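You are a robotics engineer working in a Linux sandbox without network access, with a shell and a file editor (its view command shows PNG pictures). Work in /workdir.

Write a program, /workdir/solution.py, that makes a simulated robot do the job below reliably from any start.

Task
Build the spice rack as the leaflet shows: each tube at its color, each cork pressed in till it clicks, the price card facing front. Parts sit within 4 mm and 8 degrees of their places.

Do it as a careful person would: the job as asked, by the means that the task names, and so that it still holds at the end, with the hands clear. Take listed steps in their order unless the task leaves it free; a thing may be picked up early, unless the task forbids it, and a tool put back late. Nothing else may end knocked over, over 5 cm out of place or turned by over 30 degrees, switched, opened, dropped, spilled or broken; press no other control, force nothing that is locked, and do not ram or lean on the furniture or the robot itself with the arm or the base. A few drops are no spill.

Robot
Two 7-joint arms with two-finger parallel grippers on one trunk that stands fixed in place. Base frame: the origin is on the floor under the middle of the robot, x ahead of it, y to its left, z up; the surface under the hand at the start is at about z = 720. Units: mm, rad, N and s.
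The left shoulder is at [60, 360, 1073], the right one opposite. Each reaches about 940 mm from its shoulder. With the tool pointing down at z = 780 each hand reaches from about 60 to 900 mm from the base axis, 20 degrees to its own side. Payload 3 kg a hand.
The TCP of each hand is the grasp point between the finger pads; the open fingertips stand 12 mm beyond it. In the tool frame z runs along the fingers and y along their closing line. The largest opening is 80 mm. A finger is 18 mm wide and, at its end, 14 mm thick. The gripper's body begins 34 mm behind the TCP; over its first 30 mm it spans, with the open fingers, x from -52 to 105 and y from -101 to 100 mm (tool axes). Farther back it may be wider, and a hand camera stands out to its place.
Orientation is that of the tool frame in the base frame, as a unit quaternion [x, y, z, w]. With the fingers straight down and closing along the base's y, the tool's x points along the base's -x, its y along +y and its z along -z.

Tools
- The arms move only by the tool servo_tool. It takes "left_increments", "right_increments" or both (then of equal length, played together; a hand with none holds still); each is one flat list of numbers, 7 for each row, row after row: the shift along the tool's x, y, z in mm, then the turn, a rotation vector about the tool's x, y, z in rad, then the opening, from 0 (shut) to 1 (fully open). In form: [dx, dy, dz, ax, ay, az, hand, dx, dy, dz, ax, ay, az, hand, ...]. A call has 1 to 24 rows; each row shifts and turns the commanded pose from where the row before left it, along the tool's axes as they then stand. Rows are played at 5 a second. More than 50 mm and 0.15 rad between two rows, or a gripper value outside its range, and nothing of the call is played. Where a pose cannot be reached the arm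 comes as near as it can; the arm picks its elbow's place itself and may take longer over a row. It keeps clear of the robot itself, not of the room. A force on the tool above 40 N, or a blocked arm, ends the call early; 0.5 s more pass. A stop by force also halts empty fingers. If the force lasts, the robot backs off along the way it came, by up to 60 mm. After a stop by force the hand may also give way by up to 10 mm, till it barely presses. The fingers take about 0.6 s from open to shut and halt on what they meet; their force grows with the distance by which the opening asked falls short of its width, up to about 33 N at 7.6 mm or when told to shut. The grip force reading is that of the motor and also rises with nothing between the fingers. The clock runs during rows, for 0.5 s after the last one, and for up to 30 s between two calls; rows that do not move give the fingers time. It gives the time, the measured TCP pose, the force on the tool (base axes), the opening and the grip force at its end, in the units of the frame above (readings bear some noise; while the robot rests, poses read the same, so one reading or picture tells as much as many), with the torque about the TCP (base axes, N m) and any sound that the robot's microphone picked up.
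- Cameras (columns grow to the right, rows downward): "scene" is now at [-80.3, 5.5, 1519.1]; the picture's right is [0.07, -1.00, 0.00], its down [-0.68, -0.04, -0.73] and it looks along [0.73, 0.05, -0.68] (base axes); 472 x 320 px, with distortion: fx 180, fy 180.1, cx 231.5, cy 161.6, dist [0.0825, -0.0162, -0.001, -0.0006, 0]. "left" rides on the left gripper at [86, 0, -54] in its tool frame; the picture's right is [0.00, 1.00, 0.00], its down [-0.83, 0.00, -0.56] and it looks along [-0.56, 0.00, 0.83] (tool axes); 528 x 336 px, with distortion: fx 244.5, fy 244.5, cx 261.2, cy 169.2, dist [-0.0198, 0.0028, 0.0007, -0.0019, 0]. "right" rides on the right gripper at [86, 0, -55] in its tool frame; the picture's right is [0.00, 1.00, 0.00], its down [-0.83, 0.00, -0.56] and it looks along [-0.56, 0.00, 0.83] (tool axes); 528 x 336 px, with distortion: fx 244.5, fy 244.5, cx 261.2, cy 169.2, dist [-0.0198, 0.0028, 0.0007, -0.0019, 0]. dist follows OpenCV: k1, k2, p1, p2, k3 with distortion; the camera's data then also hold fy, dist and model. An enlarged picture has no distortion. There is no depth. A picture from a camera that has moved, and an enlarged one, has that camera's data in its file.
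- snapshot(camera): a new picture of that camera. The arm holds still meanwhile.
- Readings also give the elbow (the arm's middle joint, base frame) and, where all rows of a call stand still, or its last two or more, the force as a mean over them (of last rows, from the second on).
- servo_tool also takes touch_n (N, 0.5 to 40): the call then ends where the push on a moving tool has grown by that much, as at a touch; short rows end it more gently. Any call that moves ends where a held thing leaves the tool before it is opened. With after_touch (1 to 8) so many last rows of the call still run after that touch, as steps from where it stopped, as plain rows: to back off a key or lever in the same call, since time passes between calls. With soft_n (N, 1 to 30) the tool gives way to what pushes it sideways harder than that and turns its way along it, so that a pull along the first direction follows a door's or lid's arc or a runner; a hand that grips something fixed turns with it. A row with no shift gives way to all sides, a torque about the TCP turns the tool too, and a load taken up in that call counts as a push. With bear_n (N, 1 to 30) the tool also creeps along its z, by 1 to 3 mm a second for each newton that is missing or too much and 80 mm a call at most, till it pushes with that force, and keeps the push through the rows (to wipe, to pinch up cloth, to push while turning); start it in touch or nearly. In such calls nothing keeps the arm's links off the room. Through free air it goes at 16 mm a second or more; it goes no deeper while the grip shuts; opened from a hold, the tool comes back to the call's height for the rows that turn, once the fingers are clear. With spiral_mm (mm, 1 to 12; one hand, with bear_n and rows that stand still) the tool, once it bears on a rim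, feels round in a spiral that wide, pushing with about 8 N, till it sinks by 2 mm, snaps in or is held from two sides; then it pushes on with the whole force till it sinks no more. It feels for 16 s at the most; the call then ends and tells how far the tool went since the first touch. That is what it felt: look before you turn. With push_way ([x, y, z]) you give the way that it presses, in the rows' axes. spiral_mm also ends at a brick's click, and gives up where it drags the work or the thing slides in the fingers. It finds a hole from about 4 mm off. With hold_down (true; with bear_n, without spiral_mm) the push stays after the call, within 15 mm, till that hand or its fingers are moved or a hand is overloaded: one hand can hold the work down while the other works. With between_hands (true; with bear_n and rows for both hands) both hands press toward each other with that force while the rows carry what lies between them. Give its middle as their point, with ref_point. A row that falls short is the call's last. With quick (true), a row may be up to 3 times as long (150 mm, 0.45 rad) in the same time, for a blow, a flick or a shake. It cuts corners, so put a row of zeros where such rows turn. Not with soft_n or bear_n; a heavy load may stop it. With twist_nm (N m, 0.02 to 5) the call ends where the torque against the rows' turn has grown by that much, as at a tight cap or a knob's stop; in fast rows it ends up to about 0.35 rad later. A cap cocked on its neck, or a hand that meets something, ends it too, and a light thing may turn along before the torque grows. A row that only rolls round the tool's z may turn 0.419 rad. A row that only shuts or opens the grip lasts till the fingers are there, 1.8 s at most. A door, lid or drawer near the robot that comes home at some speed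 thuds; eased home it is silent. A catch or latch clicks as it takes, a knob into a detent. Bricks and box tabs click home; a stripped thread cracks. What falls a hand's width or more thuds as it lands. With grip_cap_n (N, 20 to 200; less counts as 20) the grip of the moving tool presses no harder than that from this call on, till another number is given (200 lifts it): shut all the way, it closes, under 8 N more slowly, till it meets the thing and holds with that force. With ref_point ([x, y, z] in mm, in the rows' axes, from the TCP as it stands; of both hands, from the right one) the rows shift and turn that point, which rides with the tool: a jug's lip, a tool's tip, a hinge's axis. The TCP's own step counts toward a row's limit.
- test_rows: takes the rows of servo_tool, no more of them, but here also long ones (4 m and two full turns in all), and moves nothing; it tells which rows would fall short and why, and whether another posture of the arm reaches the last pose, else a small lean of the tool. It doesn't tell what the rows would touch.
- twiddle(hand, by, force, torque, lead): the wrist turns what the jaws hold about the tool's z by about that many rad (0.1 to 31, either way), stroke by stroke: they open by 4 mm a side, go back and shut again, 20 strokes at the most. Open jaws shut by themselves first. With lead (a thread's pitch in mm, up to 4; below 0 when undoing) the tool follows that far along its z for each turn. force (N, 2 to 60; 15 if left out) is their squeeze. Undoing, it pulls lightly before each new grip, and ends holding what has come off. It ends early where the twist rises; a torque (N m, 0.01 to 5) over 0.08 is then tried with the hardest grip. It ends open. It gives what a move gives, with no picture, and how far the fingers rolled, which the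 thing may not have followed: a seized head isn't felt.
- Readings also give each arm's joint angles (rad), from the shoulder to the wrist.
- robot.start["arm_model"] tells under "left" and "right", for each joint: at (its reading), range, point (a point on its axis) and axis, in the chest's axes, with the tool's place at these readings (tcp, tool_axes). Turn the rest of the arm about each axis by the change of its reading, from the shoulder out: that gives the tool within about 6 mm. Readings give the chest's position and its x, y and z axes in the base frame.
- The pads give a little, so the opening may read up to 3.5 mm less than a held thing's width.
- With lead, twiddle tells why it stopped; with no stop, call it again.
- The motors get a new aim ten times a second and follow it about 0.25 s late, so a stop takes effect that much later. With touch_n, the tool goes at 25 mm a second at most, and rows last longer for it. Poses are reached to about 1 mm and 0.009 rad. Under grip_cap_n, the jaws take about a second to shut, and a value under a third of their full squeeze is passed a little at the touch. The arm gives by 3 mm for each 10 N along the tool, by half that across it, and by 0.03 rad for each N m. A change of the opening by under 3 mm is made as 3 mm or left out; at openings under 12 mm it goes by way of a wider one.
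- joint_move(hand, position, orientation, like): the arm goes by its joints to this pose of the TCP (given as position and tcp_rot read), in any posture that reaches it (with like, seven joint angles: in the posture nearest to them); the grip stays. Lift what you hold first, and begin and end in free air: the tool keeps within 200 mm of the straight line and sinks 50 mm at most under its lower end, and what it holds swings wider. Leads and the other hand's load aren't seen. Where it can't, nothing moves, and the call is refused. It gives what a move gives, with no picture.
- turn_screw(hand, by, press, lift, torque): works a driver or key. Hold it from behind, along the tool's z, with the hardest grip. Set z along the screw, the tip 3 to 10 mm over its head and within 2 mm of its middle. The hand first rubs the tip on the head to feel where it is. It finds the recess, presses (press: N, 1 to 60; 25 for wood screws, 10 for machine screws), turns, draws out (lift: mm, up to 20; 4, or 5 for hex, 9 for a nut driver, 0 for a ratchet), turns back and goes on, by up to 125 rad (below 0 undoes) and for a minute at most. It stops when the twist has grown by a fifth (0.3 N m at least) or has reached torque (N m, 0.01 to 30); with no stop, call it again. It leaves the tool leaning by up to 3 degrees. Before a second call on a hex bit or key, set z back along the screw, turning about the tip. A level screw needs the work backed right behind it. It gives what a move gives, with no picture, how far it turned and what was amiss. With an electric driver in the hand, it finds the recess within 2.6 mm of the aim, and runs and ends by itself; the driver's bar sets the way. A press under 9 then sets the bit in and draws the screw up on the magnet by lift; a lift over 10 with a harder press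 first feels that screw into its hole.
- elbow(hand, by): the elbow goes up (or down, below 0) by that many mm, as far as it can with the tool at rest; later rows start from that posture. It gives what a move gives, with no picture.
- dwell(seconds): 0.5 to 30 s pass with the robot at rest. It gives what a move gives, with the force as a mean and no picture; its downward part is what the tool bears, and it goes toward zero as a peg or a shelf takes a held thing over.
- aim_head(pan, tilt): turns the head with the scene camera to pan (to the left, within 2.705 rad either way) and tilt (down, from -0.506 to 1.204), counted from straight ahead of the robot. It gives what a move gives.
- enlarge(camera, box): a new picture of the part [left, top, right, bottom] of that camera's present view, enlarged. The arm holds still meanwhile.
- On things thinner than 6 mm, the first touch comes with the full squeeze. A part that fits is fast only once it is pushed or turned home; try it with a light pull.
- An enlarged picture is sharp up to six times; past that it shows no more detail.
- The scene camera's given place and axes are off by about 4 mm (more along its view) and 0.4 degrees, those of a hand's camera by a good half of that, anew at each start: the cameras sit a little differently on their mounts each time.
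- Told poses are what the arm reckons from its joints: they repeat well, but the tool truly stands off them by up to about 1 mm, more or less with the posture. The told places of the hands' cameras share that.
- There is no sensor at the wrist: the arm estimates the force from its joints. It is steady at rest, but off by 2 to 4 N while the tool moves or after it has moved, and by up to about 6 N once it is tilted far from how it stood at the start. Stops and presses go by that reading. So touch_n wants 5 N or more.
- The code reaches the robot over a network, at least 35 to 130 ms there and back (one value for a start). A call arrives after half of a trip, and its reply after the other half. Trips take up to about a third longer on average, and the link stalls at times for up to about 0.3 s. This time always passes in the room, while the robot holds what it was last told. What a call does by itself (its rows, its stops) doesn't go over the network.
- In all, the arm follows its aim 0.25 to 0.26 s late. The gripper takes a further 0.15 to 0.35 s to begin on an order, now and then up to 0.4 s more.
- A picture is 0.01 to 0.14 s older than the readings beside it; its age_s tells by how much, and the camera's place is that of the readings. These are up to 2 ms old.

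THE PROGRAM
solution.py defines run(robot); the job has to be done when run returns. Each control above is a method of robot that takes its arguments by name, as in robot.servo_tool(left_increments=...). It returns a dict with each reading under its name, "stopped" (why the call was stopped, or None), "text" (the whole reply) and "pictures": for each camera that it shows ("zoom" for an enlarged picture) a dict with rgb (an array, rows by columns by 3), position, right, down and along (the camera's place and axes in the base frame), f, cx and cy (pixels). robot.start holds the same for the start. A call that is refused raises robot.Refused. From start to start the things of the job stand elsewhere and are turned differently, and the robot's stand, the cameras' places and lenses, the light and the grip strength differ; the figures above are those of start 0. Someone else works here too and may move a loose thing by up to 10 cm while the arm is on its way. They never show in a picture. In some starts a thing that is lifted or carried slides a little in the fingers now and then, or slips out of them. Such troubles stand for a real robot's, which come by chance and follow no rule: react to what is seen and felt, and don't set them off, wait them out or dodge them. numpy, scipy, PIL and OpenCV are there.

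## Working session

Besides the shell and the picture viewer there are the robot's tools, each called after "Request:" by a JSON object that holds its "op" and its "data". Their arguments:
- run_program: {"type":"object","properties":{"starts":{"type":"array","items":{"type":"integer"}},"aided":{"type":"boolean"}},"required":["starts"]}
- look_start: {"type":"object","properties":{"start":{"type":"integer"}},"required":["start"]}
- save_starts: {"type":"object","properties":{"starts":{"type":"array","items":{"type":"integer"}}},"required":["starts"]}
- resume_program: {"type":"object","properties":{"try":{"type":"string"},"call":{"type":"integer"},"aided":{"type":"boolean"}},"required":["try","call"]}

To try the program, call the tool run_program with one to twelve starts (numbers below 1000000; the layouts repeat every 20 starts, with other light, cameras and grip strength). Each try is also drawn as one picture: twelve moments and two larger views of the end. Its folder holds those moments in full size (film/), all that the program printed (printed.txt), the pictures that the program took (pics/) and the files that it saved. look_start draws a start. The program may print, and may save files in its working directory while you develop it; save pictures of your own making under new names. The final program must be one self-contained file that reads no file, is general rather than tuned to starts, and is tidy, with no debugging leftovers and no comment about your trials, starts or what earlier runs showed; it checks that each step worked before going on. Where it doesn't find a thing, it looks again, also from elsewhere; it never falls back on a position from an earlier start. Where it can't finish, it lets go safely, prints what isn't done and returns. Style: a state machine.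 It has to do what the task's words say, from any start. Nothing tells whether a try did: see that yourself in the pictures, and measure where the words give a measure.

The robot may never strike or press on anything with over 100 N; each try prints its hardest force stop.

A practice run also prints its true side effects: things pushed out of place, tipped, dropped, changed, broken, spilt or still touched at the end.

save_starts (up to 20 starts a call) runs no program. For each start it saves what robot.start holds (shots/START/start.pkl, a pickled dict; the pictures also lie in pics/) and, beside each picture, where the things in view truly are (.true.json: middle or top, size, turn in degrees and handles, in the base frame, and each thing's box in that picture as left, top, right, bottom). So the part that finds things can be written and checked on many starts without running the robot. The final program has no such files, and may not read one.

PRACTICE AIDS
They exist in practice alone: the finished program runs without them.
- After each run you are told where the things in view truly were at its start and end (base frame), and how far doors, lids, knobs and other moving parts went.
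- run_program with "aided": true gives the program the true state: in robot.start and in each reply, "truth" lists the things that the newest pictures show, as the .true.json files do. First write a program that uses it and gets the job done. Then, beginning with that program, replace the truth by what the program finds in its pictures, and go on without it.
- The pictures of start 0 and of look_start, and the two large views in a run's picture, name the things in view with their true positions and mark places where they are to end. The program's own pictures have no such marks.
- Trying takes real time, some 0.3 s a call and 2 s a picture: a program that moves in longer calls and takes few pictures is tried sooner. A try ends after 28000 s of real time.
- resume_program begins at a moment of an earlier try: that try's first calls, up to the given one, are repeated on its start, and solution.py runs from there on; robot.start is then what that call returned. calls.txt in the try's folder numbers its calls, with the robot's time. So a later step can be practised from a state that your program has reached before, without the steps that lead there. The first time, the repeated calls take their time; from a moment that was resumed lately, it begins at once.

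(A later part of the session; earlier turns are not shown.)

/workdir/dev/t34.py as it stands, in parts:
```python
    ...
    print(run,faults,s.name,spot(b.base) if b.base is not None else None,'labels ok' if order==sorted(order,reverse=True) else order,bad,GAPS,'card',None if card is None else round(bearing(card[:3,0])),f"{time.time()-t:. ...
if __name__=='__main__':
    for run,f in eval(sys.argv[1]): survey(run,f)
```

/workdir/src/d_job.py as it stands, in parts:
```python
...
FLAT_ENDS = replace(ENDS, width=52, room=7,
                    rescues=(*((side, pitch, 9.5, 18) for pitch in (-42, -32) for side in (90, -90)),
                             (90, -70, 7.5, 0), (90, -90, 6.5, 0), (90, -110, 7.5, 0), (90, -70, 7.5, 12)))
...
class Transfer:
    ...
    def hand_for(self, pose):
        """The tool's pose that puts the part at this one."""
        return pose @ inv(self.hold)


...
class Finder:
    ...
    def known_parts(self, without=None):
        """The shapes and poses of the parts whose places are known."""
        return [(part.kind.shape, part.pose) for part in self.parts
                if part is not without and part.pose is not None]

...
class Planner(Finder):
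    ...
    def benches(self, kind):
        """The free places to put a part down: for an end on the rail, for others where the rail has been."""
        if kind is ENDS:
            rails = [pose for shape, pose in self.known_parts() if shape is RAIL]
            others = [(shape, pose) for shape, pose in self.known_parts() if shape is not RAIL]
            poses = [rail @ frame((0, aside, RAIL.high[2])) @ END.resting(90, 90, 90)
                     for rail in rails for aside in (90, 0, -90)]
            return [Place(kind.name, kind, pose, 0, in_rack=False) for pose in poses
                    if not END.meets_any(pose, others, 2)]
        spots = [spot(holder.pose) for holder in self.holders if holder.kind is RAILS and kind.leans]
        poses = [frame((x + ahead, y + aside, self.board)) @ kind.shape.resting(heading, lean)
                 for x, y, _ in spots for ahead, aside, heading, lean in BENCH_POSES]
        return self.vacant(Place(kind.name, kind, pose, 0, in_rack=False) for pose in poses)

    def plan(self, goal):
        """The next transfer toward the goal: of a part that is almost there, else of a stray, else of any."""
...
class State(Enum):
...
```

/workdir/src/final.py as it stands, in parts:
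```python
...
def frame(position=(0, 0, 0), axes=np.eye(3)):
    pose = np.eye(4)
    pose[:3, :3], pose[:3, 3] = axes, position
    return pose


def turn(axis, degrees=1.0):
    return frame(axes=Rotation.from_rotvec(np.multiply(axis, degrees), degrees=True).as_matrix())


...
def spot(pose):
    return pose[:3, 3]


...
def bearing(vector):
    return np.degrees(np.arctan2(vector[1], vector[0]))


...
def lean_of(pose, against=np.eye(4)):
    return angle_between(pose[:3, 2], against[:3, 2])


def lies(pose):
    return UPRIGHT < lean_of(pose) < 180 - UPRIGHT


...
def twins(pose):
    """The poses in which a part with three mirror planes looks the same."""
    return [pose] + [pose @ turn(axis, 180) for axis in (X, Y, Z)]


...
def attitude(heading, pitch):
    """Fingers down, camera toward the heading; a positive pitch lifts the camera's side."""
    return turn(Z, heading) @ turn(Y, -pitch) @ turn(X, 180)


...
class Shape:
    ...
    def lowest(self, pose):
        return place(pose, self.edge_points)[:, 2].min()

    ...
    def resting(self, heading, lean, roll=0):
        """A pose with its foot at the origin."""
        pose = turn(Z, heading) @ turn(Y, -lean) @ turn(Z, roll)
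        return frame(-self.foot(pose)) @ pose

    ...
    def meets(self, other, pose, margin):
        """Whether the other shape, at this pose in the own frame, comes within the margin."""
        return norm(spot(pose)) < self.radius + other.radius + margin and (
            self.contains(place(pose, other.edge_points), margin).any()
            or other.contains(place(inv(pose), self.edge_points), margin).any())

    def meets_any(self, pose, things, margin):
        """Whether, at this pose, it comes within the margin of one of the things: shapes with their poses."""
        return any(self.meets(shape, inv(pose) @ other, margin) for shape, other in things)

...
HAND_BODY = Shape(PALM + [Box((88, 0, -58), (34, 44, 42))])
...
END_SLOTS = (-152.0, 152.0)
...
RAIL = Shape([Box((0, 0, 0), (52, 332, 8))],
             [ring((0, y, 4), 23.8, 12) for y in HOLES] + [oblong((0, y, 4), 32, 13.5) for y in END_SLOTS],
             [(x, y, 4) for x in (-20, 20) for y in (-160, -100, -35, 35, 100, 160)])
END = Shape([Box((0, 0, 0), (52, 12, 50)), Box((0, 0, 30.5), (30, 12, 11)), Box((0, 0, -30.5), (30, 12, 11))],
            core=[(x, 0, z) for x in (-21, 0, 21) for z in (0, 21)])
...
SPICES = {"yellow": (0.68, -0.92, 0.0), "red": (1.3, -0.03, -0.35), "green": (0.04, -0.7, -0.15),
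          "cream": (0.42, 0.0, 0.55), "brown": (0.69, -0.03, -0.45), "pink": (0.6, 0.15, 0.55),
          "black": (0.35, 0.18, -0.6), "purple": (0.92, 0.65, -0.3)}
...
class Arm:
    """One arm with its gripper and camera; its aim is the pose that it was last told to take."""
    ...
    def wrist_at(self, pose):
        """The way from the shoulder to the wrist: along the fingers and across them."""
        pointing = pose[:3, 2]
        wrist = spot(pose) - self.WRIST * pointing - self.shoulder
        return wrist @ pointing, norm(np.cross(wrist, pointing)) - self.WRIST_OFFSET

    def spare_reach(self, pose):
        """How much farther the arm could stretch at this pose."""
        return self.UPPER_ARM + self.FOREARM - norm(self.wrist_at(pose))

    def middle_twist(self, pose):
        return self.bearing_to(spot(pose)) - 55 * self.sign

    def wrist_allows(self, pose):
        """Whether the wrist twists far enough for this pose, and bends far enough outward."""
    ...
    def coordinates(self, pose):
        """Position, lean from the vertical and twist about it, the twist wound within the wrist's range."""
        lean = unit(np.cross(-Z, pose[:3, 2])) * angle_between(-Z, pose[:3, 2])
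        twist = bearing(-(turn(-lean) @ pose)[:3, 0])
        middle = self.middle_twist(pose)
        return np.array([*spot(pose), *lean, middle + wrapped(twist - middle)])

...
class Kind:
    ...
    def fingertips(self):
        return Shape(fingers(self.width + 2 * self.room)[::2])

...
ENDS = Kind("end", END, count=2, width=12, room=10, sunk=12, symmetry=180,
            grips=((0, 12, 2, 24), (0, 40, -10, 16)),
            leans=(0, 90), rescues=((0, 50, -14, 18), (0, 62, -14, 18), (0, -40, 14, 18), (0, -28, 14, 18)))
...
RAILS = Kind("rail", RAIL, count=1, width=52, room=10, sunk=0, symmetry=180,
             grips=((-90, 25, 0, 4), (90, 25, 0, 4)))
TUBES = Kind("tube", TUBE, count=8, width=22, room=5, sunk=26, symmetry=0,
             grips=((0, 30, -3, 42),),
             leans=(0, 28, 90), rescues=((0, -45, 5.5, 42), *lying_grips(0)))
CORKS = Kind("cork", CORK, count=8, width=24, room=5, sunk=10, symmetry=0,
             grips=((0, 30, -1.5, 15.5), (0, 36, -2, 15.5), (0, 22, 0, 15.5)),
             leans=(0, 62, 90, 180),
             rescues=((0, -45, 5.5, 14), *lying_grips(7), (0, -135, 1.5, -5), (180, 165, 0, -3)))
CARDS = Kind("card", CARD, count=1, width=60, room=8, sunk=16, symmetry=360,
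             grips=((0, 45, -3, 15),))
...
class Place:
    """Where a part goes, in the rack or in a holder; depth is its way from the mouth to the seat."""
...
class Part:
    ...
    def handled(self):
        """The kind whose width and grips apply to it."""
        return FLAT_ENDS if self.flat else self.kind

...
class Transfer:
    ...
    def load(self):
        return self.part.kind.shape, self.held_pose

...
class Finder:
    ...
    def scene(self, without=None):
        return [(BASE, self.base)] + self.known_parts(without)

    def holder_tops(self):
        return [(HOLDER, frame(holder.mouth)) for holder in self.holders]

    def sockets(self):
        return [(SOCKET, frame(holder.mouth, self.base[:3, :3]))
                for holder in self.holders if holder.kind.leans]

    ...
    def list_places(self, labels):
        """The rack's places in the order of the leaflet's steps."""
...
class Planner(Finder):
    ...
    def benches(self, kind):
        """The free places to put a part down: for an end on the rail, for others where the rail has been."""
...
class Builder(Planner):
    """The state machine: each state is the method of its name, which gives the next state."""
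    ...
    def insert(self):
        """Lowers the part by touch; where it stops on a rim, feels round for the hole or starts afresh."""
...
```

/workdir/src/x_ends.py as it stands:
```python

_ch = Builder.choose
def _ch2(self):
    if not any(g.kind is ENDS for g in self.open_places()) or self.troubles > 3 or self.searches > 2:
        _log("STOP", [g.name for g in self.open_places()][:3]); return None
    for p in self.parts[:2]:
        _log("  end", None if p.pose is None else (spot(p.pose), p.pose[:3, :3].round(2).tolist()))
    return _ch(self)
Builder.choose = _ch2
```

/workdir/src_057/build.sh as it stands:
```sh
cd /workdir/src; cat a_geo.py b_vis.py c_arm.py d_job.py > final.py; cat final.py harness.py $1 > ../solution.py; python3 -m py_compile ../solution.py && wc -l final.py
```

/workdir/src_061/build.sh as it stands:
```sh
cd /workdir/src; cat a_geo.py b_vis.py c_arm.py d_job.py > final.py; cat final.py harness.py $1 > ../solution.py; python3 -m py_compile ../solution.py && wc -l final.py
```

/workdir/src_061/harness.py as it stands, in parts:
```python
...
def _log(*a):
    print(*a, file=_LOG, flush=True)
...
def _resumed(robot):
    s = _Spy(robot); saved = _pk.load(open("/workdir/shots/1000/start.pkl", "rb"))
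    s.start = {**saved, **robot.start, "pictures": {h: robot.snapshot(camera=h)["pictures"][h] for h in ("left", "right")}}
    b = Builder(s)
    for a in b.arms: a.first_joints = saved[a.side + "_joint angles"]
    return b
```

```bash
cd /workdir; d=$(ls -d runs/*_start131 | tail -1); echo $d; f=$(find $d -name log.txt); grep -v "FINGERTIPS\|BASE\|  part \|places" $f | cut -c1-330 | head -90
```

```text
runs/063_start131
  fit25 END v[6, 7, 8, 9, 10, 11, 12, 13] s=0.28/0.38 at [822.1 223.7 772.7] d [-2.3  0.9 -4.1] [-0.5  0.3  0.1]  0.8s
  fit26 END v[6, 7, 8, 9, 10, 11, 12, 13] s=0.68/0.97 at [656.1 421.7 742.1] d [4.4 8.6 2.7] [14.4 -9.5 -5.2]  1.0s
  fit27 END v[6, 7, 8, 9, 10, 11, 12, 13] s=0.67/0.97 at [655.8 422.  740.9] d [ -2.7 -12.1   2.6] [13.9 -9.5 -5.2]  1.4s
  fit28 END v[6, 7, 8, 9, 10, 11, 12, 13] s=0.47/0.55 at [778.8  74.9 751.3] d [-2.8 -0.3 -7.4] [ 0.   0.  -3.1]  0.4s
  fit29 END v[6, 7, 8, 9, 10, 11, 12, 13] s=0.66/0.97 at [655.8 422.1 741.1] d [ -2.4 -12.3   3.4] [10.5 -9.4 -4.5]  1.3s
  fit30 END v[6, 7, 8, 9, 10, 11, 12, 13] s=0.68/0.97 at [656.1 421.7 742.2] d [-1.6 -0.5  2.3] [13.5  8.4 -7.6]  1.4s
  fit31 END v[6, 7, 8, 9, 10, 11, 12, 13] s=0.44/0.58 at [778.8  66.2 751.7] d [ 5.6 -0.4 -7.1] [ 0.   0.  -3.4]  0.4s
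  fit32 END v[6, 7, 8, 9, 10, 11, 12, 13] s=0.31/0.40 at [775.6  74.7 743.6] d [-5.2  2.9 -0.1] [ -0.1 -16.9  -5.6]  2.1s
  fit33 END v[6, 7, 8, 9, 10, 11, 12, 13] s=0.35/0.00 at [829.8 204.3 741.9] d [ 1.6 -0.2 -1.6] [ 1.   0.8 -1.2]  2.4s
find_lost 47.61507034301758
base (array([812.3,  70.8, 737.7]), [0.02, 0.0, -0.03]) [[85.1, 0.1, -56.4], [82.7, 0.4, -51.1]]
  end (array([824.3, -81.2, 771.7]), [[1.0, 0.0, 0.0], [-0.0, 1.0, -0.0], [-0.0, 0.0, 1.0]])
  end (array([656.1, 421.7, 742.2]), [[-0.89, 0.01, 0.46], [-0.45, -0.27, -0.85], [0.11, -0.96, 0.24]])
  plan (False, array([677.3, 160.7, 754.2]), [[-0.46, 0.89, 0.01, 656.0], [0.85, 0.45, -0.27, 423.42], [-0.24, -0.11, -0.96, 748.51]], [[-0.0, 1.0, -0.0, 677.25], [1.0, 0.0, -0.0, 160.73], [0.0, -0.0, -1.0, 760.65]]) 40.833818435668945
== end left -> [677.3 160.7 754.2] from [656.1 421.7 742.2] grip 90 call 56 t177
  fit34 END v[15, 16] s=0.95/0.99 at [656.3 420.8 742.8] d [-0.3  0.3  1. ] [2.3 0.1 0.9] true [656.0, 420.0, 743.0] yaw 90.0 tilt 102 err [ 0.3  0.8 -0.2] 2.7s
  fit35 END v[15, 16] s=0.95/0.98 at [656.2 420.9 742.8] d [ 0.3 -4.4  0.7] [11.2  8.2 -6.6] true [656.0, 420.0, 743.0] yaw 90.0 tilt 102 err [ 0.2  0.9 -0.2] 1.1s
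  fit36 END v[15, 16] s=0.66/0.99 at [656.2 420.6 743. ] d [-0.9 -4.7  0.5] [ 6.   9.9 10.9] true [656.0, 420.0, 743.0] yaw 90.0 tilt 102 err [0.2 0.6 0. ] 1.1s
  fit37 END v[15, 16] s=0.94/0.98 at [656.2 421.  742.8] d [-3.7 -4.4 -1.2] [12.1 -9.6 -4.7] true [656.0, 420.0, 743.0] yaw 90.0 tilt 102 err [ 0.2  1.  -0.2] 1.6s
  fit38 END v[15, 16] s=0.24/0.39 at [648.9 435.6 759.6] d [ 3.3  4.1 -2.7] [0.  0.  7.9] true [656.0, 420.0, 743.0] yaw 90.0 tilt 102 err [-7.1 15.6 16.6] 0.2s
  fit39 END v[15, 16] s=0.68/0.98 at [657.5 421.  742.8] d [-1.  -4.5 -2.7] [ 9.2 15.8 -9.1] true [656.0, 420.0, 743.0] yaw 90.0 tilt 102 err [ 1.5  1.  -0.2] 1.1s
  fit40 END v[15, 16] s=0.58/0.98 at [657.4 427.9 741.4] d [-0.3 -6.1  3.2] [ 9.1 10.6  8.9] true [656.0, 420.0, 743.0] yaw 90.0 tilt 102 err [ 1.4  7.9 -1.6] 1.1s
  fit41 END v[15, 16] s=0.57/0.88 at [653.6 418.9 743.4] d [-3.5 -5.  -3.2] [ 12.7 -15.4  -1.1] true [656.0, 420.0, 743.0] yaw 90.0 tilt 102 err [-2.4 -1.1  0.4] 1.2s
  fit42 END v[15, 16] s=0.64/0.99 at [657.4 420.8 743. ] d [-2.2 -4.6 -3.8] [ 4.4 -9.9 11.7] true [656.0, 420.0, 743.0] yaw 90.0 tilt 102 err [ 1.4  0.8 -0. ] 1.5s
    #62 t247 l {'touch_n': 10} [656.5, 422.7, 748.5] F[-1.1, -0.3, 1.7] gap 71.8 []
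    #63 t249 l {'grip_cap_n': 200} [655.6, 422.4, 748.7] F[-3.2, 0.0, 2.2] gap 51.4 []
  fit43 END v[17, 18] s=0.65/0.97 at [677.9 161.2 779.6] d [ 0.   0.2 -0.3] [ 0. -0. -0.] true [677.0, 161.0, 780.0] yaw 39.0 tilt 90 err [ 0.9  0.2 -0.4] 0.7s
  fit44 END v[17, 18] s=0.64/0.97 at [677.9 161.1 779.6] d [-0.   0.2 -0.2] [ 0.  -0.3 -0. ] true [677.0, 161.0, 780.0] yaw 39.0 tilt 90 err [ 0.9  0.1 -0.4] 0.4s
  hold [-0.4  0.2  5.7] pitch 90.0 -> INSERT
    #70 t259 l {'touch_n': 12} [677.8, 161.4, 764.5] F[0.3, -1.3, 1.3] gap 51.4 []
    #72 t261 l {'touch_n': 7.0} [676.8, 161.4, 761.2] F[0.7, -1.5, 2.8] gap 51.1 []
  insert -> RELEASE short 1.4 clicked False true [677.0, 160.0, 756.0] yaw 42.0 tilt 90 err [-0.   1.  -0.5]
  verify BAD
  end (array([824.3, -81.2, 771.7]), [[1.0, 0.0, 0.0], [-0.0, 1.0, -0.0], [-0.0, 0.0, 1.0]])
  end (array([677.3, 160.7, 754.2]), [[1.0, 0.0, 0.0], [0.0, 0.0, -1.0], [-0.0, 1.0, 0.0]])
  plan (False, array([677.3,  70.7, 754.2]), [[-0.0, 1.0, -0.0, 677.25], [0.94, 0.0, 0.34, 160.73], [0.34, -0.0, -0.94, 761.65]], [[-0.0, 1.0, -0.0, 677.32], [0.94, 0.0, 0.34, 70.73], [0.34, -0.0, -0.94, 761.65]]) 5.89806056022644
== end left -> [677.3  70.7 754.2] from [677.3 160.7 754.2] grip 70 call 88 t264
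  fit45 END v[19, 20] s=0.69/0.93 at [682.7 162.  754.7] d [ 5.5  0.6 -1.3] [-0.3 -1.   0.1] true [682.0, 161.0, 755.0] yaw 63.0 tilt 90 err [ 0.7  1.  -0.3] 3.1s
  fit46 END v[19, 20] s=0.70/0.93 at [682.7 162.  754.7] d [ 0.5 -0.6 -1.3] [ 0.3  1.  -0. ] true [682.0, 161.0, 755.0] yaw 63.0 tilt 90 err [ 0.7  1.  -0.3] 1.6s
  fit47 END v[19, 20] s=0.70/0.93 at [682.8 162.1 754.7] d [-2.9 -0.5  0.8] [  0.3 -16.9   0.1] true [682.0, 161.0, 755.0] yaw 63.0 tilt 90 err [ 0.8  1.1 -0.3] 1.6s
  fit48 END v[19, 20] s=0.38/0.96 at [683.1 161.8 754.9] d [ 1.  -0.7  0.2] [-1.1 -1.1 -5.9] true [682.0, 161.0, 755.0] yaw 63.0 tilt 90 err [ 1.1  0.8 -0.1] 1.6s
  fit49 END v[19, 20] s=0.69/0.93 at [682.7 162.  754.7] d [ 2.  -0.5  4.3] [ 0.4 18.9 -0. ] true [682.0, 161.0, 755.0] yaw 63.0 tilt 90 err [ 0.7  1.  -0.3] 1.4s
  fit50 END v[19, 20] s=0.24/0.99 at [678.4 157.4 757.4] d [-3.1 -0.2  2.7] [-1.2 13.7  4.3] true [682.0, 161.0, 755.0] yaw 63.0 tilt 90 err [-3.6 -3.6  2.4] 1.2s
  fit51 END v[19, 20] s=0.38/0.96 at [682.7 162.  754.9] d [-6.2 -3.8  5.7] [-3.  15.9 -4.4] true [682.0, 161.0, 755.0] yaw 63.0 tilt 90 err [ 0.7  1.  -0.1] 1.7s
  fit52 END v[19, 20] s=0.22/0.71 at [665.2 152.  768.4] d [-5.7  3.   5.7] [ 0.9 -3.5 -6. ] true [682.0, 161.0, 755.0] yaw 63.0 tilt 90 err [-16.8  -9.   13.4] 1.3s
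  fit53 END v[19, 20] s=0.26/0.75 at [675.2 173.7 760.6] d [ 2.6 -6.5 -3.1] [10.3 15.   4.9] true [682.0, 161.0, 755.0] yaw 63.0 tilt 90 err [-6.8 12.7  5.6] 1.2s
    #95 t290 l {'touch_n': 10} [682.9, 162.1, 761.9] F[-0.4, 0.3, -0.2] gap 72.2 []
    #96 t292 l {'grip_cap_n': 200} [682.9, 162.1, 762.1] F[-0.1, 0.4, -0.2] gap 51.4 []
  fit54 END v[21, 22] s=0.55/0.92 at [677.5  71.  780.3] d [ 0.9  0.2 -0.8] [-0.  0. -0.] true [677.0, 69.0, 779.0] yaw 83.0 tilt 92 err [0.5 2.  1.3] 0.9s
  fit55 END v[21, 22] s=0.66/0.91 at [677.4  70.1 779.2] d [-0.   0.1  0. ] [ 0.  -2.5  0. ] true [677.0, 69.0, 779.0] yaw 83.0 tilt 92 err [0.4 1.1 0.2] 0.7s
  hold [-2.8  0.1  6.6] pitch 67.5 -> INSERT
    #103 t302 l {'touch_n': 12} [677.3, 70.7, 766.2] F[1.2, -0.8, -0.4] gap 51.4 []
    #104 t302 l {'touch_n': 7.0} [677.6, 70.3, 764.1] F[0.1, 0.6, 3.5] gap 51.4 []
  insert -> RELEASE short 2.7 clicked False true [677.0, 69.0, 757.0] yaw 89.0 tilt 97 err [ 0.7  1.2 -0.1]
  verify BAD
  end (array([824.3, -81.2, 771.7]), [[1.0, 0.0, 0.0], [-0.0, 1.0, -0.0], [-0.0, 0.0, 1.0]])
  end (array([677.3,  70.7, 754.2]), [[1.0, 0.0, 0.0], [0.0, 0.0, -1.0], [-0.0, 1.0, 0.0]])
  plan (False, array([677.3, 160.7, 754.2]), [[-0.0, 1.0, -0.0, 677.32], [0.94, 0.0, 0.34, 70.73], [0.34, -0.0, -0.94, 761.65]], [[-0.0, 1.0, -0.0, 677.25], [0.94, 0.0, 0.34, 160.73], [0.34, -0.0, -0.94, 761.65]]) 5.575103998184204
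== end left -> [677.3 160.7 754.2] from [677.3  70.7 754.2] grip 70 call 118 t306
  fit56 END v[23, 24] s=0.68/0.99 at [677.7  70.1 754.9] d [0.4 0.7 0.6] [-8.1 -0.2 -1.8] true [677.0, 69.0, 756.0] yaw 90.0 tilt 100 err [ 0.7  1.1 -1.1] 2.6s
  fit57 END v[23, 24] s=0.72/0.99 at [677.7  70.3 755.4] d [-0.4  1.7  0.5] [ 9.9 -0.3 -0.1] true [677.0, 69.0, 756.0] yaw 90.0 tilt 100 err [ 0.7  1.3 -0.6] 1.4s
  fit58 END v[23, 24] s=0.40/0.99 at [677.7  69.7 755.4] d [-1.1  1.8 -0.4] [-1.1 -2.2  8.3] true [677.0, 69.0, 756.0] yaw 90.0 tilt 100 err [ 0.7  0.7 -0.6] 1.0s
  fit59 END v[23, 24] s=0.54/0.99 at [679.   69.8 754.6] d [ 3.4 -0.5  6.2] [ 7.8 15.1 -1.6] true [677.0, 69.0, 756.0] yaw 90.0 tilt 100 err [ 2.   0.8 -1.4] 1.5s
  fit60 END v[23, 24] s=0.68/0.99 at [677.7  70.1 754.9] d [-3.4 -3.7 -0.4] [  8.4 -17.7  -0.3] true [677.0, 69.0, 756.0] yaw 90.0 tilt 100 err [ 0.7  1.1 -1.1] 1.7s
  fit61 END v[23, 24] s=0.36/0.99 at [677.3  80.  751.6] d [ 1.2 -0.5  2.8] [ 5.2 13.6  3.9] true [677.0, 69.0, 756.0] yaw 90.0 tilt 100 err [ 0.3 11.  -4.4] 1.8s
  fit62 END v[23, 24] s=0.34/0.98 at [677.1  62.2 758.2] d [-2.2 -4.   5.4] [  0.1 -15.   -8.7] true [677.0, 69.0, 756.0] yaw 90.0 tilt 100 err [ 0.1 -6.8  2.2] 1.8s
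  fit63 END v[23, 24] s=0.26/0.95 at [677.8  65.1 757.1] d [-5.5  3.   3.5] [ 4.7 15.6 -4.6] true [677.0, 69.0, 756.0] yaw 90.0 tilt 100 err [ 0.8 -3.9  1.1] 1.4s
  fit64 END v[23, 24] s=0.27/0.98 at [682.9  78.2 751.4] d [-6.2 -0.2 -6. ] [  9.3 -14.9  -0.8] true [677.0, 69.0, 756.0] yaw 90.0 tilt 100 err [ 5.9  9.2 -4.6] 1.8s
    #123 t328 l {'touch_n': 10} [678.3, 70.3, 762.1] F[0.7, -0.6, 1.3] gap 72.5 []
    #124 t330 l {'grip_cap_n': 200} [678.2, 70.8, 761.9] F[1.2, -0.8, 0.3] gap 51.4 []
  fit65 END v[25, 26] s=0.56/0.93 at [677.7 160.4 780.9] d [ 0.1  0.  -1.9] [-0. -0. -0.] true [678.0, 159.0, 780.0] yaw 145.0 tilt 91 err [-0.3  1.4  0.9] 0.8s
  fit66 END v[25, 26] s=0.63/0.97 at [677.9 159.7 780. ] d [-0.7  0.2 -1.2] [-0.1 -1.7 -0. ] true [678.0, 159.0, 780.0] yaw 145.0 tilt 91 err [-0.1  0.7 -0. ] 0.5s
  hold [-2.5  0.2  5.8] pitch 68.3 -> INSERT
    #131 t340 l {'touch_n': 12} [677.4, 161.0, 765.5] F[0.9, 1.0, 0.2] gap 51.4 []
    #132 t341 l {'touch_n': 7.0} [677.5, 160.8, 761.9] F[1.0, 0.8, 0.3] gap 51.4 []
  insert -> RELEASE short 1.4 clicked False true [677.0, 160.0, 756.0] yaw 175.0 tilt 90 err [ 0.7  0.5 -0.4]
  verify BAD
  end (array([824.3, -81.2, 771.7]), [[1.0, 0.0, 0.0], [-0.0, 1.0, -0.0], [-0.0, 0.0, 1.0]])
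  end (array([677.3, 160.7, 754.2]), [[1.0, 0.0, 0.0], [0.0, 0.0, -1.0], [-0.0, 1.0, 0.0]])
  plan (False, array([677.3,  70.7, 754.2]), [[-0.0, 1.0, -0.0, 677.25], [0.94, 0.0, 0.34, 160.73], [0.34, -0.0, -0.94, 761.65]], [[-0.0, 1.0, -0.0, 677.32], [0.94, 0.0, 0.34, 70.73], [0.34, -0.0, -0.94, 761.65]]) 6.832624912261963
== end left -> [677.3  70.7 754.2] from [677.3 160.7 754.2] grip 70 call 148 t345
  fit67 END v[27, 28] s=0.70/0.97 at [678.1 160.8 754.7] d [ 0.9  0.5 -0.1] [-0.3  0.2 -0.1] true [678.0, 160.0, 755.0] yaw 45.0 tilt 90 err [ 0.1  0.8 -0.3] 2.2s
  fit68 END v[27, 28] s=0.70/0.97 at [678.1 160.8 754.7] d [-0.9 -0.5 -0.1] [ 0.3 -0.3 -0.1] true [678.0, 160.0, 755.0] yaw 45.0 tilt 90 err [ 0.1  0.8 -0.3] 1.5s
  fit69 END v[27, 28] s=0.34/0.99 at [677.3 161.2 754.7] d [ 0.4 -0.5 -0. ] [-0.4 -0.3 -6.1] true [678.0, 160.0, 755.0] yaw 45.0 tilt 90 err [-0.7  1.2 -0.3] 1.6s
  fit70 END v[27, 28] s=0.70/0.97 at [678.2 160.9 754.6] d [-4.6 -0.4  1.5] [  0.2 -18.2  -0. ] true [678.0, 160.0, 755.0] yaw 45.0 tilt 90 err [ 0.2  0.9 -0.4] 1.8s
  fit71 END v[27, 28] s=0.70/0.97 at [678.1 160.9 754.6] d [ 0.1 -0.5  3. ] [ 0.3 17.6 -0.1] true [678.0, 160.0, 755.0] yaw 45.0 tilt 90 err [ 0.1  0.9 -0.4] 1.2s
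  fit72 END v[27, 28] s=0.35/0.93 at [678.9 161.  754.1] d [-7.  -2.9  6.8] [-4.  15.  -5.1] true [678.0, 160.0, 755.0] yaw 45.0 tilt 90 err [ 0.9  1.  -0.9] 1.7s
  fit73 END v[27, 28] s=0.24/0.91 at [678.3 165.5 754.3] d [ 0.5 -0.1 -2.6] [-0.6 15.7  5.5] true [678.0, 160.0, 755.0] yaw 45.0 tilt 90 err [ 0.3  5.5 -0.7] 1.2s
  fit74 END v[27, 28] s=0.22/0.81 at [675.4 164.5 753.4] d [-6.7  0.7 -0.3] [ 5.9  5.5 -9.4] true [678.0, 160.0, 755.0] yaw 45.0 tilt 90 err [-2.6  4.5 -1.6] 1.2s
  fit75 END v[27, 28] s=0.31/0.98 at [680.5 165.3 760.2] d [-5.9 -6.1 -2.5] [15.1 -9.9  2.3] true [678.0, 160.0, 755.0] yaw 45.0 tilt 90 err [2.5 5.3 5.2] 1.2s
```

```bash
cd /workdir && cat > /tmp/pl.py <<'E'
import sys,pickle,glob,time; sys.path.insert(0,'/workdir/src')
from final import *
np.set_printoptions(precision=1,suppress=True,linewidth=200)
D=pickle.load(open(glob.glob('/workdir/runs/063_start131/**/data.pkl',recursive=True)[0],'rb'))
class R: start=pickle.load(open('/workdir/shots/1000/start.pkl','rb'))
b=Builder(R); b.base=D['base']; b.ground=D['ground']; b.places=b.list_places(list(SPICES))
K={k.name:k for k in (ENDS,RAILS,TUBES,CORKS,CARDS)}
b.parts=[Part(n,K.get(n,TUBES),p) for n,p,a in D['parts']]; b.parts[0].at=b.places[0]
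b.holders=[Place(n,K[n],p,d,in_rack=False) for n,p,d in D['holders']]
Arm.reaches=lambda *a:True
part=b.parts[1]; part.pose=None; ben=b.benches(ENDS); part.pose=ben[0].pose; part.flat=True
def why(arm,pose,part):
    things=b.scene(part); out=[]
    if HAND_BODY.lowest(pose)<b.board-25: return None
    if not arm.wrist_allows(pose):
        w=arm.wrist_at(pose); s=norm(w); c=(s**2+393**2-326**2)/(2*s*393)
        out.append(f"wrist bend{np.degrees(np.arccos(np.clip(c,-1,1)))-bearing(w):.0f} tw{arm.coordinates(pose)[6]-arm.middle_twist(pose):.0f}")
    out.append(f"spare{arm.spare_reach(pose):.0f} low{HAND_BODY.lowest(pose)-b.board:.0f} tip{part.handled.fingertips.lowest(pose)-b.board:.0f}")
    for n,T in (('thing',things),('top',b.holder_tops())):
        h=[tuple(spot(p).round()) for s,p in T if HAND_BODY.meets(s,inv(pose)@p,1)]
        if h: out.append(f"{n}{h[:2]}")
    h=[tuple(spot(p).round()) for s,p in things+b.sockets() if part.handled.fingertips.meets(s,inv(pose)@p,-3)]
    if h: out.append(f"fing{h[:2]}")
    return ' '.join(out)
if __name__=='__main__':
  arm=b.arms[0]
  for side,pitch in ((90,-42),(90,-32),(90,-25),(90,-50)):
    hold=inv(turn(Z,side)@frame((9.5,0,18))@attitude(0,pitch)); print('grip',side,pitch)
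    for n,pose in [('bench%d'%i,x.pose) for i,x in enumerate(ben)]+[('h305',b.holders[0].pose),('h375',b.holders[1].pose),('rackL',b.places[1].pose),('rackR',b.places[0].pose)]:
        for t in twins(pose):
            if not (lies(t) or t[2,2]>0): continue
            h=t@inv(hold); w=why(arm,h,part)
            if w: print('  ',n,'point',(h[:3,2]*10).round()/10,w.replace('np.float64',''))
E
python3 /tmp/pl.py
```

```text
grip 90 -42
   bench0 point [ 0.  -0.7 -0.7] wrist bend-41 tw161 spare164 low27 tip19 thing[((767.0), (290.0), (779.0))]
   bench0 point [-0.   0.7 -0.7] spare64 low27 tip19
   bench1 point [ 0.  -0.7 -0.7] wrist bend-35 tw169 spare151 low27 tip19
   bench1 point [-0.   0.7 -0.7] spare14 low27 tip19
   bench2 point [ 0.  -0.7 -0.7] wrist bend-32 tw175 spare126 low27 tip19
   bench2 point [-0.   0.7 -0.7] spare-44 low27 tip19
   h305 point [-0.  -0.7 -0.7] spare173 low12 tip39 thing[((767.0), (342.0), (779.0)), ((767.0), (394.0), (779.0))] top[((672.0), (375.0), (742.0))]
   h305 point [ 0.   0.7 -0.7] wrist bend-60 tw151 spare148 low12 tip39 thing[((677.0), (71.0), (744.0)), ((767.0), (290.0), (779.0))]
   h375 point [-0.  -0.7 -0.7] spare159 low12 tip39 thing[((767.0), (446.0), (779.0)), ((767.0), (394.0), (779.0))]
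   h375 point [ 0.   0.7 -0.7] spare166 low12 tip39 thing[((767.0), (342.0), (779.0)), ((767.0), (290.0), (779.0))] top[((672.0), (305.0), (742.0))]
   rackL point [-0.  -0.7 -0.7] spare31 low18 tip45 thing[((857.0), (290.0), (779.0)), ((767.0), (290.0), (779.0))] top[((767.0), (342.0), (755.0)), ((857.0), (342.0), (755.0))]
   rackL point [ 0.   0.7 -0.7] wrist bend-97 tw156 spare-20 low18 tip45 thing[((812.0), (71.0), (738.0))]
   rackR point [-0.  -0.7 -0.7] spare-28 low18 tip45 thing[((812.0), (71.0), (738.0))]
   rackR point [ 0.   0.7 -0.7] wrist bend-110 tw175 spare-171 low18 tip45 thing[((812.0), (-206.0), (744.0))]
grip 90 -32
   bench0 point [ 0.  -0.8 -0.5] wrist bend-44 tw161 spare157 low15 tip20 thing[((767.0), (290.0), (779.0))]
   bench0 point [-0.   0.8 -0.5] spare44 low15 tip20 thing[((677.0), (71.0), (744.0))]
   bench1 point [ 0.  -0.8 -0.5] wrist bend-37 tw169 spare147 low15 tip20 thing[((677.0), (71.0), (744.0))]
   bench1 point [-0.   0.8 -0.5] spare-9 low15 tip20 thing[((677.0), (71.0), (744.0))]
   bench2 point [ 0.  -0.8 -0.5] wrist bend-33 tw175 spare124 low15 tip20 thing[((677.0), (71.0), (744.0))]
   bench2 point [-0.   0.8 -0.5] spare-68 low15 tip20
   h305 point [ 0.  -0.5 -0.8] spare181 low31 tip39 thing[((767.0), (342.0), (779.0))]
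   h305 point [ 0.   0.5 -0.8] wrist bend-55 tw151 spare161 low31 tip39 thing[((767.0), (290.0), (779.0))]
   h375 point [ 0.  -0.5 -0.8] spare170 low31 tip39 thing[((767.0), (446.0), (779.0)), ((767.0), (394.0), (779.0))]
   h375 point [ 0.   0.5 -0.8] spare176 low31 tip39 thing[((767.0), (342.0), (779.0)), ((767.0), (290.0), (779.0))]
   rackL point [-0.  -0.5 -0.8] spare34 low37 tip45 thing[((857.0), (290.0), (779.0)), ((767.0), (290.0), (779.0))]
   rackL point [ 0.   0.5 -0.8] wrist bend-94 tw156 spare-6 low37 tip45
   rackR point [-0.  -0.5 -0.8] spare-34 low37 tip45
   rackR point [ 0.   0.5 -0.8] wrist bend-104 tw175 spare-149 low37 tip45
grip 90 -25
   bench0 point [ 0.  -0.9 -0.4] wrist bend-47 tw161 spare150 low7 tip21 thing[((677.0), (71.0), (744.0)), ((767.0), (290.0), (779.0))]
   bench0 point [-0.   0.9 -0.4] spare30 low7 tip21 thing[((677.0), (71.0), (744.0))] top[((677.0), (71.0), (740.0))]
   bench1 point [ 0.  -0.9 -0.4] wrist bend-40 tw169 spare143 low7 tip21 thing[((677.0), (71.0), (744.0))]
   bench1 point [-0.   0.9 -0.4] spare-24 low7 tip21 thing[((677.0), (71.0), (744.0))]
   bench2 point [ 0.  -0.9 -0.4] wrist bend-35 tw175 spare121 low7 tip21 thing[((677.0), (71.0), (744.0))] top[((677.0), (71.0), (740.0))]
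   bench2 point [-0.   0.9 -0.4] spare-85 low7 tip21 thing[((677.0), (71.0), (744.0)), ((667.0), (-174.0), (755.0))]
   h305 point [ 0.  -0.4 -0.9] spare185 low44 tip40 thing[((767.0), (342.0), (779.0))]
   h305 point [ 0.   0.4 -0.9] wrist bend-51 tw151 spare168 low44 tip40 thing[((767.0), (290.0), (779.0))]
   h375 point [ 0.  -0.4 -0.9] spare176 low44 tip40 thing[((767.0), (446.0), (779.0)), ((767.0), (394.0), (779.0))]
   h375 point [ 0.   0.4 -0.9] spare181 low44 tip40 thing[((767.0), (342.0), (779.0))]
   rackL point [-0.  -0.4 -0.9] spare35 low50 tip46 thing[((857.0), (342.0), (779.0))]
   rackL point [ 0.   0.4 -0.9] wrist bend-87 tw156 spare2 low50 tip46
   rackR point [-0.  -0.4 -0.9] spare-40 low50 tip46
   rackR point [ 0.   0.4 -0.9] wrist bend-100 tw175 spare-134 low50 tip46
grip 90 -50
   bench0 point [ 0.  -0.6 -0.8] wrist bend-39 tw161 spare167 low37 tip19
   bench0 point [-0.   0.6 -0.8] spare80 low37 tip19
   bench1 point [ 0.  -0.6 -0.8] wrist bend-35 tw169 spare152 low37 tip19
   bench1 point [-0.   0.6 -0.8] spare32 low37 tip19
   bench2 point [ 0.  -0.6 -0.8] wrist bend-33 tw175 spare124 low37 tip19
   bench2 point [-0.   0.6 -0.8] spare-24 low37 tip19
   h305 point [-0.  -0.8 -0.6] spare165 low-2 tip40 thing[((767.0), (342.0), (779.0)), ((767.0), (394.0), (779.0))] top[((672.0), (375.0), (742.0))]
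   h305 point [ 0.   0.8 -0.6] wrist bend-65 tw151 spare137 low-2 tip40 thing[((677.0), (71.0), (744.0)), ((767.0), (290.0), (779.0))]
   h375 point [-0.  -0.8 -0.6] spare149 low-2 tip40 thing[((767.0), (446.0), (779.0)), ((767.0), (394.0), (779.0))]
   h375 point [ 0.   0.8 -0.6] spare157 low-2 tip40 thing[((767.0), (342.0), (779.0)), ((767.0), (290.0), (779.0))] top[((672.0), (305.0), (742.0))]
   rackL point [-0.  -0.8 -0.6] spare27 low4 tip46 thing[((857.0), (290.0), (779.0)), ((767.0), (290.0), (779.0))] top[((767.0), (342.0), (755.0)), ((857.0), (342.0), (755.0))]
   rackL point [ 0.   0.8 -0.6] wrist bend-101 tw156 spare-31 low4 tip46 thing[((812.0), (71.0), (738.0))]
   rackR point [-0.  -0.8 -0.6] spare-25 low4 tip46 thing[((812.0), (71.0), (738.0))]
   rackR point [ 0.   0.8 -0.6] wrist bend-114 tw175 spare-189 low4 tip46 thing[((812.0), (-206.0), (744.0)), ((812.0), (-154.0), (744.0))] top[((812.0), (-206.0), (742.0)), ((812.0), (-154.0), (742.0))]
```

```bash
cd /workdir && python3 - <<'E'
f='src/d_job.py'; t=open(f).read()
a=t.index("        if kind is ENDS:\n            rails =")
b=t.index("        spots = [spot(holder.pose) for holder in self.holders if holder.kind is RAILS")
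t=t[:a]+'''        if kind is ENDS:
            slots = [(frame((0, y, 25)), 11) for y in END_SLOTS]
            beds = [(frame(aside * Y) @ END.resting(90, 90, 90), 0) for aside in (90, -90)]
            others = [(shape, pose) for shape, pose in self.known_parts() if shape is not RAIL]
            stops = [Place(kind.name, kind, rail @ frame(RAIL.high * Z) @ pose, depth, in_rack=False)
                     for shape, rail in self.known_parts() if shape is RAIL for pose, depth in slots + beds]
            return [stop for stop in stops if not END.meets_any(stop.pose, others, 2)]
'''+t[b:]
t=t.replace('"""The free places to put a part down: for an end on the rail, for others where the rail has been."""','"""The free places to put a part down: an end in or on the rail, others where the rail was."""')
open(f,'w').write(t)
import glob
for f in glob.glob('src/[abcd]_*.py'):
    t=open(f).read()
    t=t.replace("(side, pitch, 9.5, 18) for pitch in (-42, -32) for side in (90, -90)","(90, pitch, 9.5, 20) for pitch in (-38, -45, -30)").replace("(90, pitch, 9.5, 20) for pitch in (-38, -45, -30)","(side, pitch, 9.5, 20) for pitch in (-38, -30) for side in (90, -90)")
    open(f,'w').write(t)
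E
cat src/x_ends.py > src/x_ends3.py; sed -n '/^_pl = /,/^Builder.plan/p' src/x_ends2.py >> src/x_ends3.py; cat >> src/x_ends3.py <<'E'
def run(robot):
    import glob
    b = _resumed(robot)
    D = _pk.load(open(glob.glob('/workdir/runs/063_start131/**/data.pkl', recursive=True)[0], 'rb'))
    b.base, b.ground = D['base'], D['ground']; b.places = b.list_places(list(SPICES))
    for a in b.arms: a.camera.mount, a.camera.board = D['cams'][a.side]
    K = {k.name: k for k in (ENDS, RAILS, TUBES, CORKS, CARDS)}
    b.parts = [Part(n, K.get(n, TUBES), p, K.get(n, TUBES).sunk) for n, p, a in D['parts']]; b.parts[0].at = b.places[0]
    b.holders = [Place(n, K[n], p, d, in_rack=False) for n, p, d in D['holders']]
    p = b.parts[1]; p.pose = None; p.pose = b.benches(ENDS)[2].pose; p.strayed = True; p.sunk = 0
    b.places[1].attempts = 6
    b.survey = lambda: State.CHOOSE
    try: b.run()
    except Exception: print(_tb.format_exc()[-600:]); _log(_tb.format_exc())
E
sed -i 's/self.troubles > 3 or self.searches > 2/self.troubles > 1 or self.searches > 0/' src/x_ends3.py
sh src/build.sh x_ends3.py
cat > /tmp/p2.py <<'E'
import sys; sys.path.insert(0,'/tmp')
from pl import *
for n in (2,3):
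    part.pose=None; part.pose=b.benches(ENDS)[n].pose; t=time.time(); j=b.plan(b.places[1])
    print(j and (j.arm.side,spot(j.goal.pose),lean_of(j.goal.pose),j.hand_for(j.pick)[:3,2],j.hand_for(j.seat)[:3,2]),time.time()-t)
for foot,h in (((715,385,743),25),((672,305,743),0),((650,440,730),90),((720,100,730),90)):
    part.pose=frame(foot)@END.resting(h,90); t=time.time(); j=b.plan(b.places[1])
    print('edge',foot,j and (j.arm.side,spot(j.goal.pose),lean_of(j.goal.pose),j.hand_for(j.pick)[:3,2],j.hand_for(j.seat)[:3,2]),time.time()-t)
E
timeout 50 python3 /tmp/p2.py; awk '$2>255 && $2<275' runs/063_start131/calls.txt | head -14
```

```text
1740 final.py
('left', array([677.4, -81.3, 773.2]), np.float64(0.0), array([-0. ,  0.8, -0.6]), array([ 0. , -0.6, -0.8])) 1.123896837234497
('right', array([677.3, 160.7, 754.2]), np.float64(89.99999999999999), array([-0. ,  0.3, -0.9]), array([-0. ,  0.3, -0.9])) 1.8129968643188477
edge (715, 385, 743) ('left', array([677.4, -81.3, 773.2]), np.float64(0.0), array([ 0.6,  0.3, -0.8]), array([ 0.8,  0. , -0.6])) 0.08104586601257324
edge (672, 305, 743) ('left', array([677.4, -81.3, 773.2]), np.float64(0.0), array([ 0.5,  0. , -0.9]), array([ 0.9,  0. , -0.5])) 0.06564784049987793
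edge (650, 440, 730) ('left', array([672. , 305. , 765.7]), np.float64(0.0), array([-0. , -0.9, -0.5]), array([ 0.5,  0. , -0.9])) 0.05085253715515137
edge (720, 100, 730) ('left', array([677.4, -81.3, 773.2]), np.float64(0.0), array([ 0. , -0.5, -0.9]), array([ 0.9,  0. , -0.5])) 0.22421550750732422
131 256.0 s servo_tool
132 256.1 s enlarge
133 256.2 s enlarge
134 259.2 s servo_tool
135 259.9 s servo_tool
136 260.9 s servo_tool
137 262.3 s servo_tool
138 264.1 s servo_tool
139 264.1 s test_rows
140 264.2 s test_rows
141 264.3 s test_rows
142 264.4 s test_rows
143 264.4 s test_rows
144 264.6 s test_rows
```

Request:
{"op": "resume_program", "data": {"try": "063_start131", "call": 138, "aided": true}}

```text
start 131: the program ran to its end; ended at 345 s after 61 calls; force stops 0; side effects: none; picture: runs/064_start131/film.png
truly, at the start (base frame, mm): dark rack end middle [672.0, 305.0, 767.0], turned -90.0 degrees; dark rack end middle [672.0, 375.0, 767.0], turned -90.0 degrees; holed rack rail middle [677.0, 70.0, 745.0], turned -90.0 degrees; yellow turmeric tube middle [857.0, 393.0, 779.0], turned -90.0 degrees; red paprika tube middle [767.0, 341.0, 779.0], turned -90.0 degrees; green matcha tube middle [857.0, 289.0, 779.0], turned -90.0 degrees; cream garlic tube middle [767.0, 445.0, 779.0], turned -90.0 degrees; brown cacao tube middle [767.0, 289.0, 779.0], turned -90.0 degrees; pink rock salt tube middle [857.0, 341.0, 779.0], turned -90.0 degrees; black nigella tube middle [767.0, 393.0, 779.0], turned -90.0 degrees; purple beet tube middle [857.0, 445.0, 779.0], turned -90.0 degrees; spice price card middle [667.0, -175.0, 754.0], turned -90.0 degrees; cork stopper middle [747.0, -155.0, 744.0], turned 90.0 degrees; cork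 stopper middle [747.0, -207.0, 744.0], turned 90.0 degrees; cork stopper middle [747.0, -259.0, 744.0], turned 90.0 degrees; cork stopper middle [747.0, -311.0, 744.0], turned 90.0 degrees
truly, at the end (base frame, mm): dark rack end middle [824.0, -82.0, 772.0], turned -90.0 degrees; dark rack end middle [824.0, 222.0, 772.0], turned 90.0 degrees; holed rack rail middle [681.0, 71.0, 745.0], turned -92.0 degrees; yellow turmeric tube middle [857.0, 393.0, 779.0], turned -90.0 degrees; red paprika tube middle [767.0, 341.0, 779.0], turned -90.0 degrees; green matcha tube middle [857.0, 289.0, 779.0], turned -90.0 degrees; cream garlic tube middle [767.0, 445.0, 779.0], turned -90.0 degrees; brown cacao tube middle [767.0, 289.0, 779.0], turned -90.0 degrees; pink rock salt tube middle [857.0, 341.0, 779.0], turned -90.0 degrees; black nigella tube middle [767.0, 393.0, 779.0], turned -90.0 degrees; purple beet tube middle [857.0, 445.0, 779.0], turned -90.0 degrees; spice price card middle [667.0, -175.0, 754.0], turned -90.0 degrees; cork stopper middle [747.0, -155.0, 744.0], turned 90.0 degrees; cork stopper middle [747.0, -207.0, 744.0], turned 90.0 degrees; cork stopper middle [747.0, -259.0, 744.0], turned 90.0 degrees; cork stopper middle [747.0, -311.0, 744.0], turned 90.0 degrees
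not done: rail, yellow, red, green, cream, brown, pink, black, purple, cork, cork, cork, cork, cork, cork, cork, cork, card
```

```bash
cd /workdir; d=$(ls -d runs/*_start131 | tail -1); echo $d; f=$(find $d -name log.txt); grep -v "FINGERTIPS\|BASE\|  part \|places\|s=0.[0-4]" $f | cut -c1-260 | head -70
```

```text
runs/064_start131
  end (array([824.3, -81.2, 771.7]), [[1.0, 0.0, 0.0], [-0.0, 1.0, -0.0], [-0.0, 0.0, 1.0]])
  end (array([677.3, 160.7, 754.2]), [[-1.0, -0.0, 0.0], [-0.0, -0.0, -1.0], [0.0, -1.0, 0.0]])
  plan (False, array([677.4, -81.3, 773.2]), [[-0.0, 1.0, -0.0, 677.27], [0.62, 0.0, 0.79, 140.73], [0.79, -0.0, -0.62, 763.65]], [[-0.0, 1.0, 0.0, 677.43], [0.79, 0.0, -0.62, -71.77], [-0.62, 0.0, -0.79, 793.15]]) 9.271056413650513
== end left -> [677.4 -81.3 773.2] from [677.3 160.7 754.2] grip 38 call 16 t264
  fit0 END v[0, 1] s=0.71/0.97 at [682.7 162.2 754.7] d [ 5.4  0.5 -1.5] [-0.2 -1.  -0.1] true [682.0, 161.0, 755.0] yaw 63.0 tilt 90 err [ 0.7  1.2 -0.3] 1.9s
  fit1 END v[0, 1] s=0.71/0.98 at [682.7 162.  754.7] d [ 0.6 -0.6 -1.3] [ 0.2  0.9 -0.1] true [682.0, 161.0, 755.0] yaw 63.0 tilt 90 err [ 0.7  1.  -0.3] 1.2s
  fit3 END v[0, 1] s=0.71/0.99 at [682.7 162.1 754.7] d [-2.8 -0.6  0.8] [  0.2 -17.   -0.1] true [682.0, 161.0, 755.0] yaw 63.0 tilt 90 err [ 0.7  1.1 -0.3] 1.6s
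  fit4 END v[0, 1] s=0.71/0.98 at [682.7 162.2 754.7] d [ 1.  -0.5  1.3] [ 0.1 18.9 -0.1] true [682.0, 161.0, 755.0] yaw 63.0 tilt 90 err [ 0.7  1.2 -0.3] 1.2s
    #23 t289 l {'touch_n': 10} [682.4, 142.4, 764.4] F[0.8, 2.8, -1.4] gap 72.2 []
    #24 t291 l {'grip_cap_n': 200} [682.4, 142.4, 764.5] F[0.9, 2.5, -1.4] gap 51.1 []
  fit9 END v[2, 3] s=0.72/0.98 at [677.5 -80.4 809.3] d [ 0.1  0.3 -0.3] [-0.  0. -0.] true [677.0, -81.0, 810.0] yaw 90.0 tilt 180 err [ 0.5  0.6 -0.7] 0.8s
  fit10 END v[2, 3] s=0.73/0.98 at [677.4 -80.5 809.3] d [-0.3  0.2 -0.2] [-0.1  1.   0. ] true [677.0, -81.0, 810.0] yaw 90.0 tilt 180 err [ 0.4  0.5 -0.7] 0.5s
  hold [ 4.6  0.3 21.3] pitch 38.0 -> INSERT
    #31 t303 l {'touch_n': 12} [677.5, -71.9, 809.1] F[1.0, 0.6, 1.5] gap 51.1 []
    #32 t304 l {'touch_n': 7.0} [677.2, -72.0, 794.6] F[0.3, 0.3, 1.4] gap 51.1 []
  insert -> RELEASE short 1.8 clicked False true [677.0, -80.0, 774.0] yaw 90.0 tilt 178 err [ 0.5 -1.4  1. ]
  fit11 END v[4, 5] s=0.73/0.81 at [677.3 -80.1 773.3] d [-0.1  1.2 -4.9] [ 1.  -0.4 -0.2] true [677.0, -81.0, 774.0] yaw 90.0 tilt 180 err [ 0.3  0.9 -0.7] 0.7s
  verify OK
  end (array([824.3, -81.2, 771.7]), [[1.0, 0.0, 0.0], [-0.0, 1.0, -0.0], [-0.0, 0.0, 1.0]])
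  end (array([677.3, -80.1, 773.3]), [[1.0, 0.0, -0.01], [-0.0, 1.0, -0.02], [0.01, 0.02, 1.0]])
  plan (True, array([824.4, 222.8, 771.8]), [[0.98, -0.0, 0.21, 679.18], [-0.01, -1.0, 0.02, -80.53], [0.21, -0.02, -0.98, 797.3]], [[0.98, -0.0, 0.21, 826.41], [-0.0, -1.0, 0.0, 222.78], [0.21, -0.0, -0.98, 795.78]]) 0.018168926239013672
== end left -> [824.4 222.8 771.8] from [677.3 -80.1 773.3] grip 12 call 36 t307
  fit12 END v[6, 7] s=0.64/0.92 at [678.  -79.3 773. ] d [ 0.6  0.8 -0.3] [-0.  -0.  -0.5] true [677.0, -81.0, 774.0] yaw 90.0 tilt 180 err [ 1.   1.7 -1. ] 0.8s
  fit13 END v[6, 7] s=0.67/0.93 at [677.6 -79.9 773. ] d [ 0.3  0.2 -0.1] [0. 0. 0.] true [677.0, -81.0, 774.0] yaw 90.0 tilt 180 err [ 0.6  1.1 -1. ] 0.1s
  fit17 END v[6, 7] s=0.67/0.93 at [677.6 -79.9 773. ] d [-0.6 -2.8 -0.1] [  0.    0.  -17.9] true [677.0, -81.0, 774.0] yaw 90.0 tilt 180 err [ 0.6  1.1 -1. ] 0.1s
    #43 t327 l {'touch_n': 10} [680.7, -80.4, 796.9] F[0.8, -0.5, 1.3] gap 38.1 []
    #44 t328 l {'grip_cap_n': 200} [680.6, -80.4, 797.0] F[0.8, -0.9, 1.2] gap 11.5 []
  fit22 END v[9, 10] s=0.76/0.96 at [824.5 222.8 808.7] d [-0.4  0.1 -1.3] [-0.  0.  0.] true [824.0, 222.0, 808.0] yaw 90.0 tilt 180 err [0.5 0.8 0.7] 0.7s
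  fit23 END v[9, 10] s=0.75/0.96 at [824.5 222.7 808.2] d [-0.5  0.1 -0.8] [-0.  -0.1 -0. ] true [824.0, 222.0, 808.0] yaw 90.0 tilt 180 err [0.5 0.7 0.2] 0.5s
  hold [-8.1  0.1 21.4] pitch 12.0 -> INSERT
    #51 t337 l {'touch_n': 12} [828.1, 222.6, 811.0] F[0.3, -0.2, 0.6] gap 11.5 []
    #55 t342 l {'touch_n': 7.0} [827.4, 223.0, 795.1] F[1.2, 1.3, 1.6] gap 11.5 ["stopped in row 7 (left hand): the force on the tool changed by as much as was asked; the commanded pose now lies on the row's line, as far along as the tool got"]
  insert -> RELEASE short 0.7 clicked False true [824.0, 222.0, 772.0] yaw 90.0 tilt 179 err [0.  0.8 0.4]
  fit24 END v[11, 12] s=0.70/0.99 at [823.9 222.6 771.6] d [-0.5 -0.1 -5.1] [-0.1  0.1  0. ] true [824.0, 222.0, 772.0] yaw 90.0 tilt 180 err [-0.1  0.6 -0.4] 0.7s
  verify OK
STOP ['rail', 'yellow', 'red']
```

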